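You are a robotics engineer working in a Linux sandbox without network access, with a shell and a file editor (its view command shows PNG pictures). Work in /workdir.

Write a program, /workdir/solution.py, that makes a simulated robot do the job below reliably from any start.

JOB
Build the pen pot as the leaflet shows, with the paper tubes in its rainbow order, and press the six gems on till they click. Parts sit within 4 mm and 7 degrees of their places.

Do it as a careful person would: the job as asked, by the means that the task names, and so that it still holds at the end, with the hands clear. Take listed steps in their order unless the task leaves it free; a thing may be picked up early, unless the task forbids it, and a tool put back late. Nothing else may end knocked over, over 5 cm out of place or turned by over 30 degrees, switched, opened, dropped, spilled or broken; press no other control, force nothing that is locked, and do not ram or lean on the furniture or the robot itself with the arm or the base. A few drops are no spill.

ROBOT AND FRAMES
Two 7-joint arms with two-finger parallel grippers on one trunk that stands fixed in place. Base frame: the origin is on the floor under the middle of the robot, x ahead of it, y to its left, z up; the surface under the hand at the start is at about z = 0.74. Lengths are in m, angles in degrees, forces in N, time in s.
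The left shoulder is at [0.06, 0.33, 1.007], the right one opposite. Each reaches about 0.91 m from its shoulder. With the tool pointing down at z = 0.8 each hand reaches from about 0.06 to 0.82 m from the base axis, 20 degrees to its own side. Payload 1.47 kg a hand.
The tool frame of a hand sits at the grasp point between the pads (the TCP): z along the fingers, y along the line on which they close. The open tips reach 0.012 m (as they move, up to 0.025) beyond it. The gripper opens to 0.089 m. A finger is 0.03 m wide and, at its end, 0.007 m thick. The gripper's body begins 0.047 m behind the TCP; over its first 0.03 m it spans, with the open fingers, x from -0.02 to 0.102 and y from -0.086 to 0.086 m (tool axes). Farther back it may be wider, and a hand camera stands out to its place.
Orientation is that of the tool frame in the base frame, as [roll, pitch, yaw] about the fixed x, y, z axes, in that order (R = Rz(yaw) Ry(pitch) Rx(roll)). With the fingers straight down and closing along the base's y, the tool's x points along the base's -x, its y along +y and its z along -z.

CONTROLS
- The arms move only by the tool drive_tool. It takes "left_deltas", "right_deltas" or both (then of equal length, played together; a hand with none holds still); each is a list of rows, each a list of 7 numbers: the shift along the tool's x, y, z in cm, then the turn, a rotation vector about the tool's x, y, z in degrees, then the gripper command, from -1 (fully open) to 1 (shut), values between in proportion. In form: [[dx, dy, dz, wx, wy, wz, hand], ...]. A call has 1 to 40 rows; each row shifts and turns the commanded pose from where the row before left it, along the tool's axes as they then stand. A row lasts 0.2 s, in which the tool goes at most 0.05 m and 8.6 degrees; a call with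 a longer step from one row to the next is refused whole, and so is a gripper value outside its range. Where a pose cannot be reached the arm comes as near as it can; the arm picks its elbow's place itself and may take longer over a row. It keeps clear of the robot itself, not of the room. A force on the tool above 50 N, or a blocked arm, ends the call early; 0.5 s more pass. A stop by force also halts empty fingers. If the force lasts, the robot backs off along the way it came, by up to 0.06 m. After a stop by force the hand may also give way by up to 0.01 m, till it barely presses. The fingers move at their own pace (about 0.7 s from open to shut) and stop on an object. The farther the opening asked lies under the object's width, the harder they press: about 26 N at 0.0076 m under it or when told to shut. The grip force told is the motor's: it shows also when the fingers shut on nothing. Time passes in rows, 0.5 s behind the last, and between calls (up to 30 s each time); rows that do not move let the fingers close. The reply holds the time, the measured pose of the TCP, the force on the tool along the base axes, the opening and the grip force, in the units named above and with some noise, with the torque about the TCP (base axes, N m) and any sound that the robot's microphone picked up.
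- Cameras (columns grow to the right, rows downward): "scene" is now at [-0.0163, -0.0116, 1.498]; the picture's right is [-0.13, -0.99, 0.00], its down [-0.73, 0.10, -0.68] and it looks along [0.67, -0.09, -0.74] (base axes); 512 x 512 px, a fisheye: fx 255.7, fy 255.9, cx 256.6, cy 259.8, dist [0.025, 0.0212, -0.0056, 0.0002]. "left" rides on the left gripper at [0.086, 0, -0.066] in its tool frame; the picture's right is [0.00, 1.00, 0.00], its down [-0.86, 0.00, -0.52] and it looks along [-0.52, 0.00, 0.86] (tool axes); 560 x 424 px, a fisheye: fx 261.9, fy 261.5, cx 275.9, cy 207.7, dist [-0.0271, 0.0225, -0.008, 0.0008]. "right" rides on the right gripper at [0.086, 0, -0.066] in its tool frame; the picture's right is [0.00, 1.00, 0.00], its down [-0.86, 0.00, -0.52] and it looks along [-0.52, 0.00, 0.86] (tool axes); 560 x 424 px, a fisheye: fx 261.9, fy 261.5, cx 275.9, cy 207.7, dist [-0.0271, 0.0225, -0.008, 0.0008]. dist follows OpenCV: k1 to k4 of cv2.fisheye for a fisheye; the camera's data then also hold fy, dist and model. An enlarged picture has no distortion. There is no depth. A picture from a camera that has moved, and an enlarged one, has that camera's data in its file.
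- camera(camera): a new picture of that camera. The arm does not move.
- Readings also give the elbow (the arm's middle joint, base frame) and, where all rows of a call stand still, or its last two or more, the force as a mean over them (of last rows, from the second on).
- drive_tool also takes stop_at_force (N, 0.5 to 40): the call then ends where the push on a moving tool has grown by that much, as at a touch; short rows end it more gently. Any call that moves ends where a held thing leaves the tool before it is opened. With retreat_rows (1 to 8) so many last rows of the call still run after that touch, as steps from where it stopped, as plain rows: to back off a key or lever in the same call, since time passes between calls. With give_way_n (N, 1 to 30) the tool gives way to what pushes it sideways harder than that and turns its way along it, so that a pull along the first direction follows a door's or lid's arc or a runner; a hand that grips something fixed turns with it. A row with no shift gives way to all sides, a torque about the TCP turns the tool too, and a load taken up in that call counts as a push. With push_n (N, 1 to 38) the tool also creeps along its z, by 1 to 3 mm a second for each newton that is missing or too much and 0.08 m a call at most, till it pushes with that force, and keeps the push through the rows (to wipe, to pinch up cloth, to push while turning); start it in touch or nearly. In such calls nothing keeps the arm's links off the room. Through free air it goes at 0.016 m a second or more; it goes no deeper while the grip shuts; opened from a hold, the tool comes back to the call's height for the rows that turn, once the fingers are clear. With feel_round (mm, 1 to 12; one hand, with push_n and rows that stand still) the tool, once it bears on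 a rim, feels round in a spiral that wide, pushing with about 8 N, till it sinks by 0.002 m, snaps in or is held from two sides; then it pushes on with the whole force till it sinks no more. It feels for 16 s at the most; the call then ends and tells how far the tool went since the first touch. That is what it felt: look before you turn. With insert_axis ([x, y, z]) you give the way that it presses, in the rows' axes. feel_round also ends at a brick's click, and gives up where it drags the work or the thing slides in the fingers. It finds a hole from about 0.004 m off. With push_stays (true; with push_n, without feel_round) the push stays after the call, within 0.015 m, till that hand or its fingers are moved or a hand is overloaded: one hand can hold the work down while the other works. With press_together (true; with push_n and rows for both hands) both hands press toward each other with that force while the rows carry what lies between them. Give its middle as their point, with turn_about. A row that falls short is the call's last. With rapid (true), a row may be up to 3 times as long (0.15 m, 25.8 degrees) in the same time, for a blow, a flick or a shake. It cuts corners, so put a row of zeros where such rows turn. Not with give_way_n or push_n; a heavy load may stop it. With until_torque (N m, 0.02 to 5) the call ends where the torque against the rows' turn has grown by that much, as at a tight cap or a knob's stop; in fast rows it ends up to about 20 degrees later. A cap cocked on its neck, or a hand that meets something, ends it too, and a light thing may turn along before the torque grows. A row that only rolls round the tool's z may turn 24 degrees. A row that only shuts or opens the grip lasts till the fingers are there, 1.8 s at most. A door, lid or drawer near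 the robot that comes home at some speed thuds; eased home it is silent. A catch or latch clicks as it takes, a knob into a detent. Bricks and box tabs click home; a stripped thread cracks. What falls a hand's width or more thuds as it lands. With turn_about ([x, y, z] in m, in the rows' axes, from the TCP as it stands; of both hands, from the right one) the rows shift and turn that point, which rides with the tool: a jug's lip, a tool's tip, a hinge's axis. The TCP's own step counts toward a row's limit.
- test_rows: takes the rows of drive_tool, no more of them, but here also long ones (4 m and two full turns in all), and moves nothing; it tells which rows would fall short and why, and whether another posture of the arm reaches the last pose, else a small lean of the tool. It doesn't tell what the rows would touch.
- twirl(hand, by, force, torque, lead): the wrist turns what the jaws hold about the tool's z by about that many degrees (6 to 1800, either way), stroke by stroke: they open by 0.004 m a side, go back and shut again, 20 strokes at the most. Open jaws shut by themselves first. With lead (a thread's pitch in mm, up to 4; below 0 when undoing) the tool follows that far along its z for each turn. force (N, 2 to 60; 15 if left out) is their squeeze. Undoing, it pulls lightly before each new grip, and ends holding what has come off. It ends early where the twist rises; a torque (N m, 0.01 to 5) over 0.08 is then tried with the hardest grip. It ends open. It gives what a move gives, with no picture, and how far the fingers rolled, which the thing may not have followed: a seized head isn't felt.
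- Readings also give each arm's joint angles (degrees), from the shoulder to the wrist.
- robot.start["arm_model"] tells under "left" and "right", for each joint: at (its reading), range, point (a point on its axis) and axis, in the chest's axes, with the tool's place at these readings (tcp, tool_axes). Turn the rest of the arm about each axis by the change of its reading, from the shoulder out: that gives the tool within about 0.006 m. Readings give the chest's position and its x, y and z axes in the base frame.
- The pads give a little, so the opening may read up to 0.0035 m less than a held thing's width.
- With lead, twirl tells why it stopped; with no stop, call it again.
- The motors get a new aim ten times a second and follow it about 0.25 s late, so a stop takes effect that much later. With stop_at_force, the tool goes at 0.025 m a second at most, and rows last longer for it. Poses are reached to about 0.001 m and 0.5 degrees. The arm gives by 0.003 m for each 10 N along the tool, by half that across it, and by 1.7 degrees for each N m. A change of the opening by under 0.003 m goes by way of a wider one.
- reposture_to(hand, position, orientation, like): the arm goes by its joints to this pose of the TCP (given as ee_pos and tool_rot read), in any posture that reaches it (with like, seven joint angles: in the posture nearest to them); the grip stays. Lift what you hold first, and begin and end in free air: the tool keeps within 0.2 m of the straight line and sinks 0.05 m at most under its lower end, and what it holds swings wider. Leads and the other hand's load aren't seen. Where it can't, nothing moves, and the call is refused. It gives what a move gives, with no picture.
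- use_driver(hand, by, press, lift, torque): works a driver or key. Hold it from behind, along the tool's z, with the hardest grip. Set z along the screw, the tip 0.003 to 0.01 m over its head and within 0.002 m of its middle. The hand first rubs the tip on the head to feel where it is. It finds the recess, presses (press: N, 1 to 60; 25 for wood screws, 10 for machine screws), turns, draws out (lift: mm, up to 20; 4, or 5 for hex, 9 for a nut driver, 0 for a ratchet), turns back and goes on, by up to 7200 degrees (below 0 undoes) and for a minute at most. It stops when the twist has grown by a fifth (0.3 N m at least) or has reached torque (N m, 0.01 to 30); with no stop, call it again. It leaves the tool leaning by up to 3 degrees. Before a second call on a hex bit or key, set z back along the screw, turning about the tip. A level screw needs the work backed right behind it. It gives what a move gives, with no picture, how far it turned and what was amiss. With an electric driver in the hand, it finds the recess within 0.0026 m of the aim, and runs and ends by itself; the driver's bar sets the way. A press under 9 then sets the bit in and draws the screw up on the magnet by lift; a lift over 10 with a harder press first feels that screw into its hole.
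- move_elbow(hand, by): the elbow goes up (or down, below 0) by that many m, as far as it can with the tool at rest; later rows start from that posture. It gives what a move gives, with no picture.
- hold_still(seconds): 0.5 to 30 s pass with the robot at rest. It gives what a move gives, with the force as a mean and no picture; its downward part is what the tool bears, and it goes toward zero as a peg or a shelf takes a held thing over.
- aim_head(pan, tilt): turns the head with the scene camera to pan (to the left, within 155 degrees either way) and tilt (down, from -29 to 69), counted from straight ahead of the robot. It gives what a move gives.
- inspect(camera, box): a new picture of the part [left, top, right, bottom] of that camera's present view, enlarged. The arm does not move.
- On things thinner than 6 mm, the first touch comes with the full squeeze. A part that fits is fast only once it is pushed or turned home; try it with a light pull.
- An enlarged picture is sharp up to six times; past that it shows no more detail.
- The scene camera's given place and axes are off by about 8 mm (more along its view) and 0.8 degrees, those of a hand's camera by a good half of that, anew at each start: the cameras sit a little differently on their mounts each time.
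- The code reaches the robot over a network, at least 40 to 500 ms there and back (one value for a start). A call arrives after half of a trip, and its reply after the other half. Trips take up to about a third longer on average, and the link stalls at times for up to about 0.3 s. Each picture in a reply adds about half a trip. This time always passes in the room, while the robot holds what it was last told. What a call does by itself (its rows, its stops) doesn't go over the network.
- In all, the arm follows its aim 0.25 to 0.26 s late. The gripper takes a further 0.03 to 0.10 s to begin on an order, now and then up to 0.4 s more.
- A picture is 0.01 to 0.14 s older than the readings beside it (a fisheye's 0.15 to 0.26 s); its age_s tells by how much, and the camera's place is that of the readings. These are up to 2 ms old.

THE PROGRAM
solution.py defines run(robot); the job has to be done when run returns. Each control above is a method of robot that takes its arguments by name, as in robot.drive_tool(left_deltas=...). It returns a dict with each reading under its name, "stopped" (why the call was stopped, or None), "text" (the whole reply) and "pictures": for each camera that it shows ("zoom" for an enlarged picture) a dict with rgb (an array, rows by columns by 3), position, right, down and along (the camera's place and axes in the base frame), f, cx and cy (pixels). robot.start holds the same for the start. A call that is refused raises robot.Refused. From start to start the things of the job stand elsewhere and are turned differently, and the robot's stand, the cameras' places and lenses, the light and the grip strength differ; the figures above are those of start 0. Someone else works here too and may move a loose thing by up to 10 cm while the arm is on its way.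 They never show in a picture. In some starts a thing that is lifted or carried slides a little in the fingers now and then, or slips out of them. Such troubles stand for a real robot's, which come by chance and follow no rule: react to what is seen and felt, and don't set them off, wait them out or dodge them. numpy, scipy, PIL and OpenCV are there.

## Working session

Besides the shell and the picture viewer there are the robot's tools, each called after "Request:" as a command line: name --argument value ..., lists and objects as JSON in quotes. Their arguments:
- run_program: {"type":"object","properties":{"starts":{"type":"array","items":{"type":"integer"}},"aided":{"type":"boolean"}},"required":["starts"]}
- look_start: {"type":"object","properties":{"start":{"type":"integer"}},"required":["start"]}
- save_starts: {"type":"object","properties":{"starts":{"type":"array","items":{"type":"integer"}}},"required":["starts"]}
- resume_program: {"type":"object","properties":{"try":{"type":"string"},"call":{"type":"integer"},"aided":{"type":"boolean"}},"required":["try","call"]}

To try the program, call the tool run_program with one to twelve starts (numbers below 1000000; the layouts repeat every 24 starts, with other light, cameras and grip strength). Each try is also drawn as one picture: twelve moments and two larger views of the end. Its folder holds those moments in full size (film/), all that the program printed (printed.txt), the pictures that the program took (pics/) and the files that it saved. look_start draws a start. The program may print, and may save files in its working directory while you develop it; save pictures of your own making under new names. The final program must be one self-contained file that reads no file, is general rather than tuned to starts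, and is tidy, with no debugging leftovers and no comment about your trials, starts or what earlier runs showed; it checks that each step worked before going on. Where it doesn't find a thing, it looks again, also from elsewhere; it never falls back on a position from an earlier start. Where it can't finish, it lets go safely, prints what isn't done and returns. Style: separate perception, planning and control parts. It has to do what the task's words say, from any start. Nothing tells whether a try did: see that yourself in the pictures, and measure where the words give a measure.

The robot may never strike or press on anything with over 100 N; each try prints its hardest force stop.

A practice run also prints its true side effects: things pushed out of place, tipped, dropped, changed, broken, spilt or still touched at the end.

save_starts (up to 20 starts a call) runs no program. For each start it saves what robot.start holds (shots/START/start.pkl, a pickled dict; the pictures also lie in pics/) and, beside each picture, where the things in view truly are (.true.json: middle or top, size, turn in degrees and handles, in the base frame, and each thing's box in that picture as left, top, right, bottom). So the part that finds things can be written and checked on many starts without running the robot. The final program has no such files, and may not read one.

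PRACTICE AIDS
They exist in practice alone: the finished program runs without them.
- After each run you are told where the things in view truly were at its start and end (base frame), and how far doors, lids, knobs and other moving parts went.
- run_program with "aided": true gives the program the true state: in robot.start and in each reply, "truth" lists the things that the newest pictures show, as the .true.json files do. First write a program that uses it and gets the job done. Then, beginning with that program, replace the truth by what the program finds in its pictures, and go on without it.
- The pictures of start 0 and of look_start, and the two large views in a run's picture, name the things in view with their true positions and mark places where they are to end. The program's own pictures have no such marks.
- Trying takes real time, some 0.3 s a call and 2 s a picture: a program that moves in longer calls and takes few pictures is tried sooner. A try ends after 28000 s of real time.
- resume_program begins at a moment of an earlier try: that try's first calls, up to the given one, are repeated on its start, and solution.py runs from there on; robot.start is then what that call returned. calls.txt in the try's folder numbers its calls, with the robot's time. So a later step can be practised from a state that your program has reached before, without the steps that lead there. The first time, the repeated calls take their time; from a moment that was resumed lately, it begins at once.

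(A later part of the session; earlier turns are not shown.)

View /workdir/v/b.png

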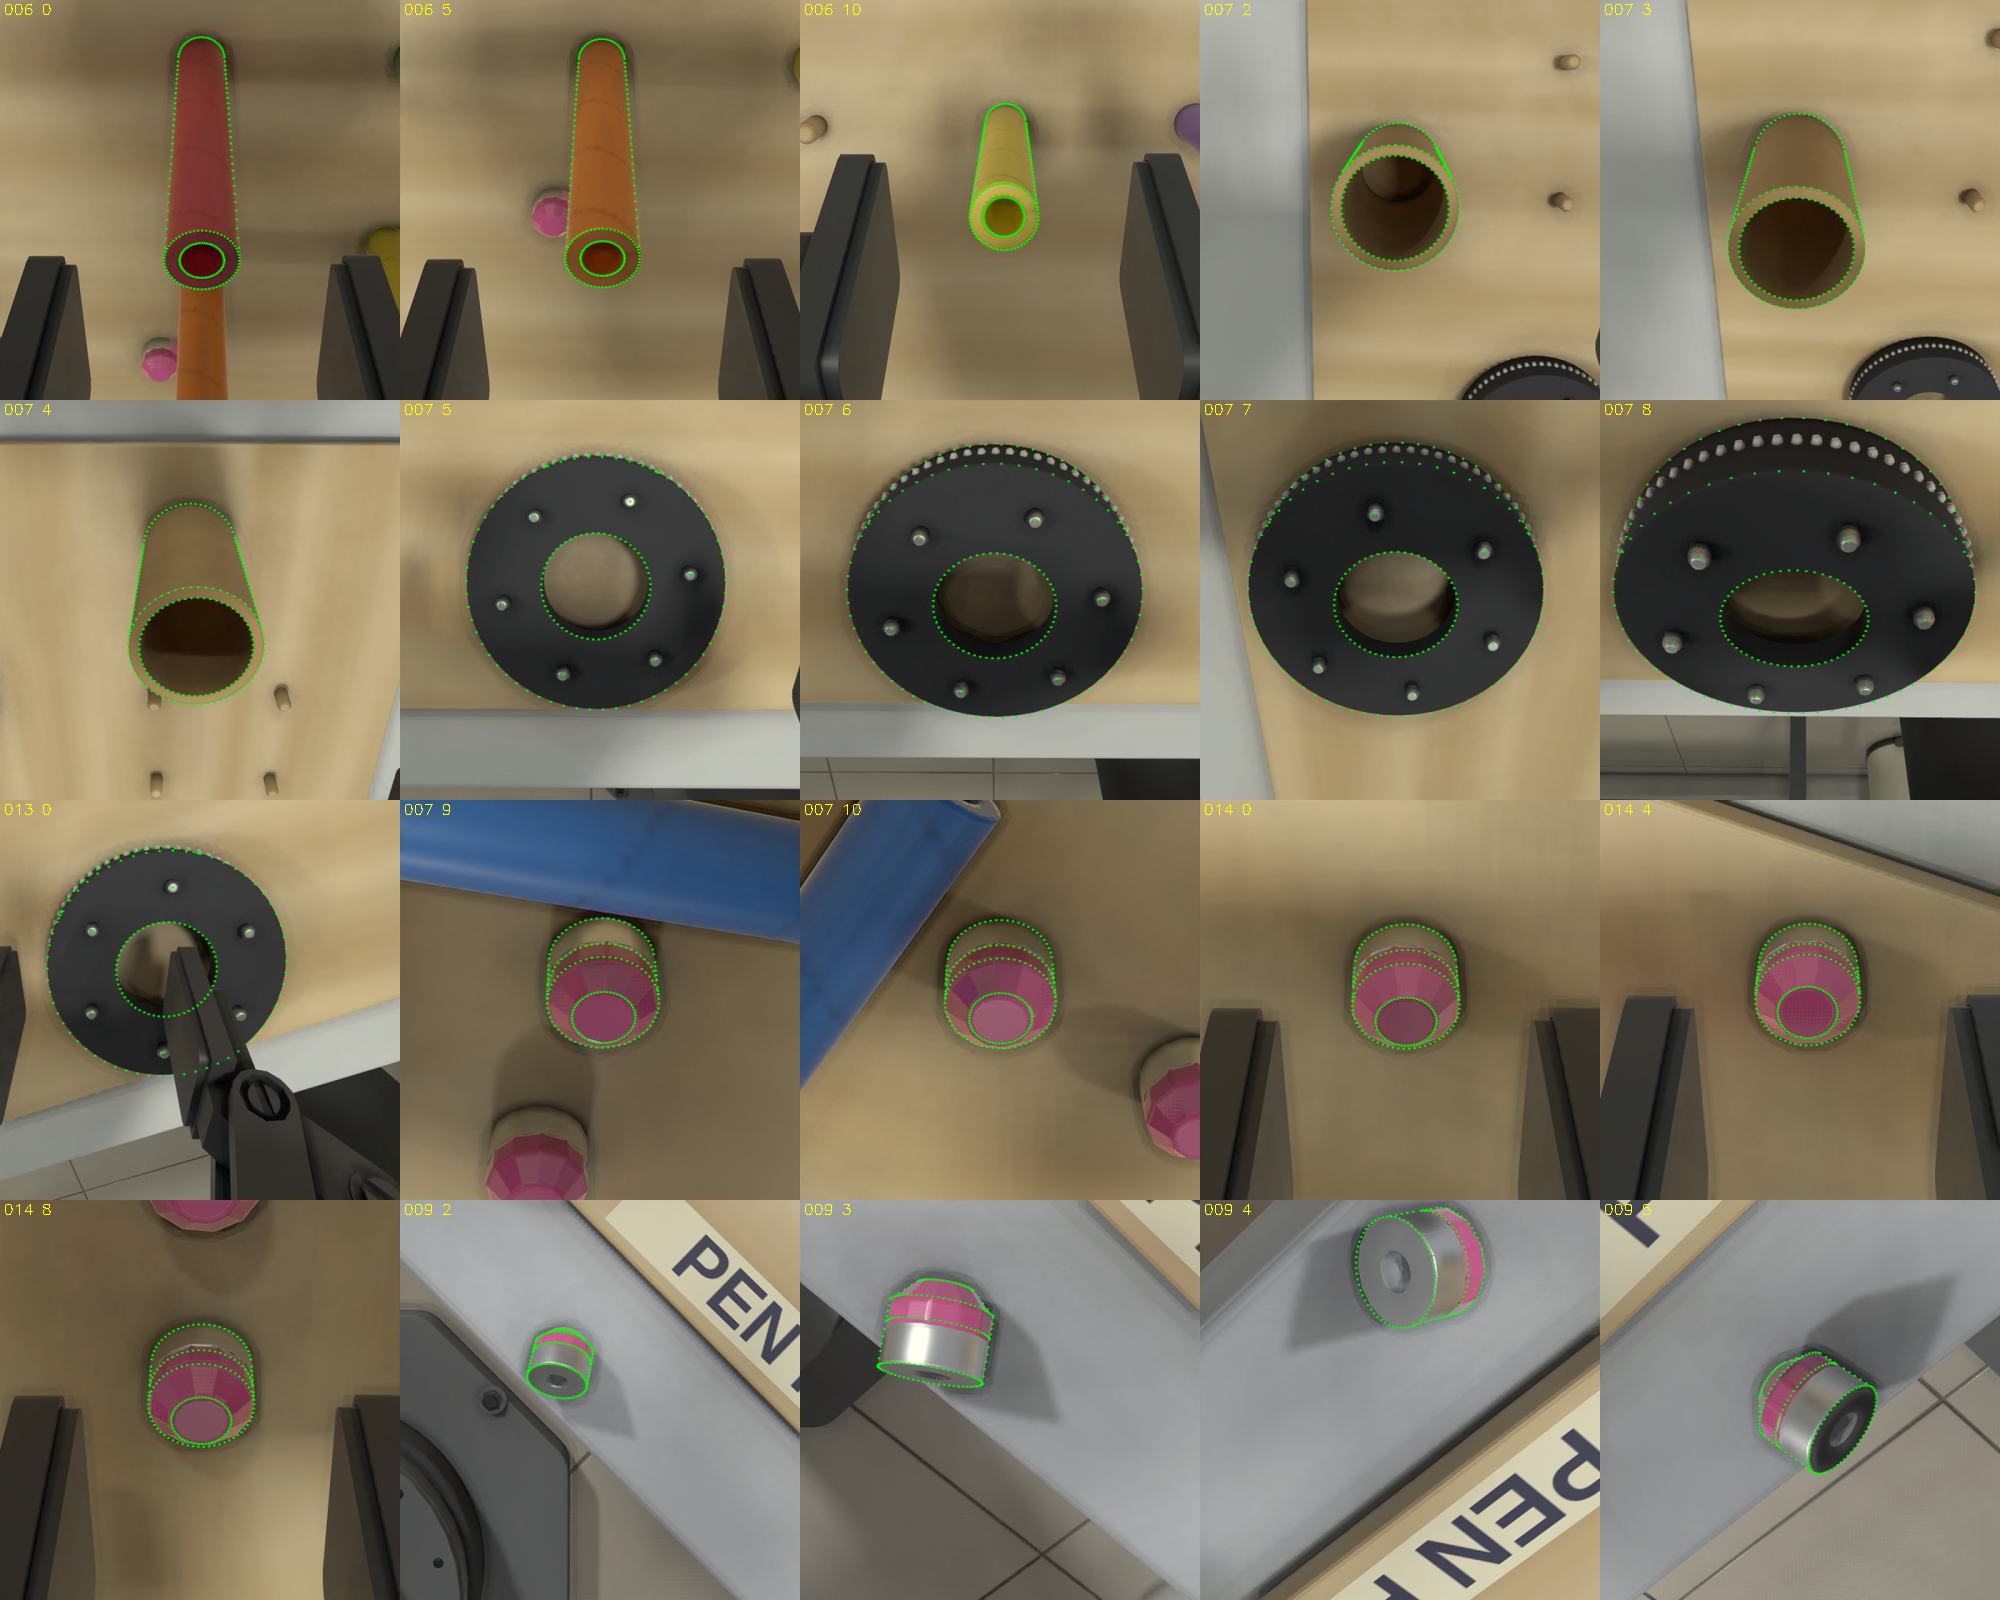

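```bash
cd /workdir && ls -la . src runs | head -100 && cat build.sh && cat src/a_kit.py
```

```text
.:
total 196
drwxr-xr-x  8 agent agent  4096 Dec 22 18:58 .
drwxr-xr-x 22 root  root   4096 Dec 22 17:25 ..
-rwxr-xr-x  1 agent agent   160 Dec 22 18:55 build.sh
-rw-r--r--  1 agent agent  2371 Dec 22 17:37 cal1.py
-rw-r--r--  1 agent agent   264 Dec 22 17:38 cal_0.npy
-rw-r--r--  1 agent agent   280 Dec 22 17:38 cal_2.npy
-rw-r--r--  1 agent agent  5817 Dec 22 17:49 devlib.py
-rw-r--r--  1 agent agent  2532 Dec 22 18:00 geo.py
-rw-r--r--  1 agent agent   798 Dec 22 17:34 kin.py
-rw-r--r--  1 agent agent 33750 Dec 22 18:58 lib.py
-rwxr-xr-x  1 agent agent    61 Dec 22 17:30 mk.sh
-rw-r--r--  1 agent agent   663 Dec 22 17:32 mont.py
drwxr-xr-x  2 agent agent  4096 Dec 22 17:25 pics
-rw-r--r--  1 agent agent  1132 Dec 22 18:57 q.py
drwxr-xr-x 25 agent agent  4096 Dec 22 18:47 runs
drwxr-xr-x 14 agent agent  4096 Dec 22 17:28 shots
-rw-r--r--  1 agent agent   589 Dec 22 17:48 showlog.py
-rw-r--r--  1 agent agent  6991 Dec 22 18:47 solution.py
drwxr-xr-x  2 agent agent  4096 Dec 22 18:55 src
drwxr-xr-x  3 agent agent  4096 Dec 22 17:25 start0
-rw-r--r--  1 agent agent  1066 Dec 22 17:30 t1.py
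-rw-r--r--  1 agent agent  1439 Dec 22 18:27 t10.py
-rw-r--r--  1 agent agent  1481 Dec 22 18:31 t11.py
-rw-r--r--  1 agent agent   567 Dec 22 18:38 t12.py
-rw-r--r--  1 agent agent  1195 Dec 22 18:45 t13.py
-rw-r--r--  1 agent agent  1174 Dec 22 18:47 t14.py
-rw-r--r--  1 agent agent  1361 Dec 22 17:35 t2.py
-rw-r--r--  1 agent agent  1078 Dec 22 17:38 t3.py
-rw-r--r--  1 agent agent  1665 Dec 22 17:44 t4.py
-rw-r--r--  1 agent agent  2192 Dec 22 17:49 t5.py
-rw-r--r--  1 agent agent   612 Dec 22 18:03 t6.py
-rw-r--r--  1 agent agent   761 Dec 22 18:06 t7.py
-rw-r--r--  1 agent agent  1606 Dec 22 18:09 t8.py
-rw-r--r--  1 agent agent  1137 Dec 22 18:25 t9.py
-rw-r--r--  1 agent agent   707 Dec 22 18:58 test_cal.py
-rw-r--r--  1 agent agent  1809 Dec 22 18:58 test_close.py
-rw-r--r--  1 agent agent  1725 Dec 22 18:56 test_survey.py
-rw-r--r--  1 agent agent  1369 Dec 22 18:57 tl.py
drwxr-xr-x  2 agent agent  4096 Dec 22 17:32 v

runs:
total 100
drwxr-xr-x 25 agent agent 4096 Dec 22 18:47 .
drwxr-xr-x  8 agent agent 4096 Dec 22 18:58 ..
drwxr-xr-x  4 agent agent 4096 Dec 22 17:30 002_start1
drwxr-xr-x  4 agent agent 4096 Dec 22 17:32 003_start1
drwxr-xr-x  4 agent agent 4096 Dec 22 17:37 004_start1
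drwxr-xr-x  4 agent agent 4096 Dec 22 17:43 005_start1
drwxr-xr-x  4 agent agent 4096 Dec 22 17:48 006_start1
drwxr-xr-x  4 agent agent 4096 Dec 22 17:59 007_start1
drwxr-xr-x  4 agent agent 4096 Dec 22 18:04 008_start0
drwxr-xr-x  4 agent agent 4096 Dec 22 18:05 008_start10
drwxr-xr-x  4 agent agent 4096 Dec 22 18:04 008_start2
drwxr-xr-x  4 agent agent 4096 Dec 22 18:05 008_start29
drwxr-xr-x  4 agent agent 4096 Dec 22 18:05 008_start3
drwxr-xr-x  4 agent agent 4096 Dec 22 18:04 008_start35
drwxr-xr-x  4 agent agent 4096 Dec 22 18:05 008_start6
drwxr-xr-x  4 agent agent 4096 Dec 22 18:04 008_start7
drwxr-xr-x  4 agent agent 4096 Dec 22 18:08 009_start35
drwxr-xr-x  4 agent agent 4096 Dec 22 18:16 010_start1
drwxr-xr-x  4 agent agent 4096 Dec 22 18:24 011_start1
drwxr-xr-x  4 agent agent 4096 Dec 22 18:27 012_start1
drwxr-xr-x  4 agent agent 4096 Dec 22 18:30 013_start1
drwxr-xr-x  4 agent agent 4096 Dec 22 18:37 014_start1
drwxr-xr-x  4 agent agent 4096 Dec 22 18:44 015_start1
drwxr-xr-x  4 agent agent 4096 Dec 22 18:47 016_start1
drwxr-xr-x  4 agent agent 4096 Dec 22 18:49 017_start1

src:
total 44
drwxr-xr-x 2 agent agent  4096 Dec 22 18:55 .
drwxr-xr-x 8 agent agent  4096 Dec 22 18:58 ..
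-rw-r--r-- 1 agent agent  6348 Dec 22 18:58 a_kit.py
-rw-r--r-- 1 agent agent 27402 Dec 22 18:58 b_perception.py
#!/bin/bash
# build.sh [extra dev files...] -> solution.py ; lib.py is the bare program
cd /workdir; cat src/[a-e]_*.py > lib.py; cat lib.py "$@" > solution.py
"""Build the pen pot: twelve paper tubes in rainbow order, the liner, the collar and six gems.

The head camera finds the parts, the hand cameras measure them. Every part is looked at before it is
gripped, again in the hand, and once more in its place. Lengths are in m and angles in degrees.

Sections: geometry, the kit, perception, planning, control, the job.
"""
import math
from dataclasses import dataclass, field, replace
from functools import cached_property, lru_cache

import cv2
import numpy as np
from scipy.spatial.transform import Rotation

# ======================================================================================================
# Geometry
# ======================================================================================================

UP = np.array([0.0, 0.0, 1.0])


def unit(v):
    return v / (np.linalg.norm(v, axis=-1, keepdims=True) + 1e-12)


def dot(a, b):
    return np.sum(a * b, axis=-1, keepdims=True)


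def wrap(angle, period=360):
    return (angle + period / 2) % period - period / 2


def turn(axis, angle):
    return Rotation.from_rotvec(np.asarray(axis, float) * angle, degrees=True).as_matrix()


def turn_between(R, S):
    """The rotation vector that takes orientation R to S, in R's own axes."""
    return Rotation.from_matrix(R.T @ S).as_rotvec(degrees=True)


def heading(v):
    return np.degrees(np.arctan2(v[..., 1], v[..., 0]))


def toward(angle):
    a = np.radians(angle)
    return np.stack([np.cos(a), np.sin(a), np.zeros_like(a)], -1)


def apart(a, b):
    """Distance as seen from above."""
    return np.linalg.norm((a - b)[..., :2], axis=-1)


def ring(radius, height=0.0, count=48):
    return radius * toward(np.arange(count) * 360 / count) + height * UP


def tipped_to(axis):
    """The least rotation that takes the vertical to this axis."""
    hinge = np.cross(UP, axis)
    hinge = unit(hinge) if np.linalg.norm(hinge) > 1e-9 else (0, 1, 0)
    return turn(hinge, math.degrees(math.acos(np.clip(axis[2], -1, 1))))


class Pose:
    """A place and an orientation; called with points, it maps them out of its own frame."""

    def __init__(self, p=(0, 0, 0), R=np.eye(3)):
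        self.p, self.R = np.array(p, float), np.array(R, float)

    def __call__(self, points):
        return np.asarray(points, float) @ self.R.T + self.p

    def __matmul__(self, other):
        return Pose(self(other.p), self.R @ other.R)

    def inverse(self):
        return Pose(-self.p @ self.R, self.R.T)

    def shifted(self, by):
        return Pose(self.p + by, self.R)

    def nudged(self, step, axes=np.eye(3), pivot=None):
        """Shifted by step[:3] along the axes and turned by step[3:] about them."""
        pivot = self.p if pivot is None else pivot
        spin = turn(axes @ step[3:], 1)
        return Pose(pivot + spin @ (self.p - pivot) + axes @ step[:3], spin @ self.R)

    @property
    def axis(self):
        return self.R[:, 2]

    @property
    def tilt(self):
        return math.degrees(math.acos(np.clip(self.R[2, 2], -1, 1)))


# ======================================================================================================
# The kit
# ======================================================================================================

@dataclass(frozen=True)
class Kind:
    """A round part. Its frame has the origin in the middle of its foot and z along its axis."""
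    name: str
    radius: float
    height: float
    bore: float
    profile: tuple  # (radius, height) of the circles that bound its outside, from the foot up

    @cached_property
    def hull(self):
        return np.vstack([ring(r, h, 24) for r, h in ((self.profile[0][0], 0), *self.profile[1:])])


CUP_HEIGHT = 0.006  # a gem is a pink stone on a metal cup
TUBE = Kind("tube", 0.007, 0.095, 0.00415, ((0.007, 0), (0.007, 0.095)))
LINER = Kind("liner", 0.0215, 0.094, 0.018, ((0.0215, 0.003), (0.0215, 0.094)))
COLLAR = Kind("collar", 0.04375, 0.019, 0.0184, ((0.04375, 0), (0.04375, 0.019)))
GEM = Kind("gem", 0.007, 0.012, 0.0, ((0.007, 0), (0.007, CUP_HEIGHT), (0.007, 0.009), (0.0039, 0.012)))

RAINBOW = ("red", "orange", "yellow", "green", "blue", "purple")
FIRST_PEG = -90  # the leaflet starts with red on the right and goes anticlockwise; a stud lines up with it

# Heights are above the mat.
MAT_THICKNESS = 0.008
BASE_RADIUS, BASE_HEIGHT = 0.050, 0.012
BEAD_CIRCLE, BEAD_HEIGHT, BEAD_COUNT = 0.046, 0.0134, 72
PEG_CIRCLE, PEG_HEIGHT = 0.0296, 0.036
RING_HEIGHT = BASE_HEIGHT + TUBE.height
COLLAR_SEAT = RING_HEIGHT - 0.011
STUD_CIRCLE, STUD_HEIGHT = 0.0315, 0.0045
POT_HEIGHT = COLLAR_SEAT + COLLAR.height + GEM.height
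STUDS = ring(STUD_CIRCLE, COLLAR.height, 6)
STUD_GLINTS = STUDS + 0.003 * UP


@dataclass(eq=False)
class Part:
    kind: Kind
    colour: str
    pose: Pose
    score: float = 0.0  # how well the picture bears it out, 0 to 1

    @property
    def middle(self):
        return self.pose((0, 0, self.kind.height / 2))

    @property
    def top(self):
        return self.pose((0, 0, self.kind.height))

    @property
    def lowest(self):
        return self.pose(self.kind.hull)[:, 2].min()

    @property
    def stands(self):
        return self.pose.tilt < 20

    def at(self, pose):
        return replace(self, pose=pose)

    def __str__(self):
        return f"{self.colour} tube" if self.kind is TUBE else self.kind.name


def part_about(kind, colour, middle, axis, score=0.0):
    return Part(kind, colour, Pose(middle - axis * kind.height / 2, tipped_to(axis)), score)


def rest_height(kind, axis):
    """How high the middle of such a part lies over a flat floor, with its axis pointing this way."""
    return -part_about(kind, "", np.zeros(3), axis).lowest


@dataclass
class Leaflet:
    """The leaning board behind the work. Its frame lies at its foot, with x into it and y along it."""
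    foot: Pose
    half_width: float
    SLOPE, HEIGHT = math.tan(math.radians(26)), 0.28

    def clearance(self, points):
        x, y, z = np.moveaxis(self.foot.inverse()(points), -1, 0)
        before = (z * self.SLOPE - x) / math.hypot(1, self.SLOPE)
        return np.maximum(np.maximum(before, np.abs(y) - self.half_width), z - self.HEIGHT)

    def hides(self, eye, point):
        return self.clearance(np.linspace(point, eye, 200)).min() < -0.002


class Trouble(Exception):
    """A step did not work."""
```

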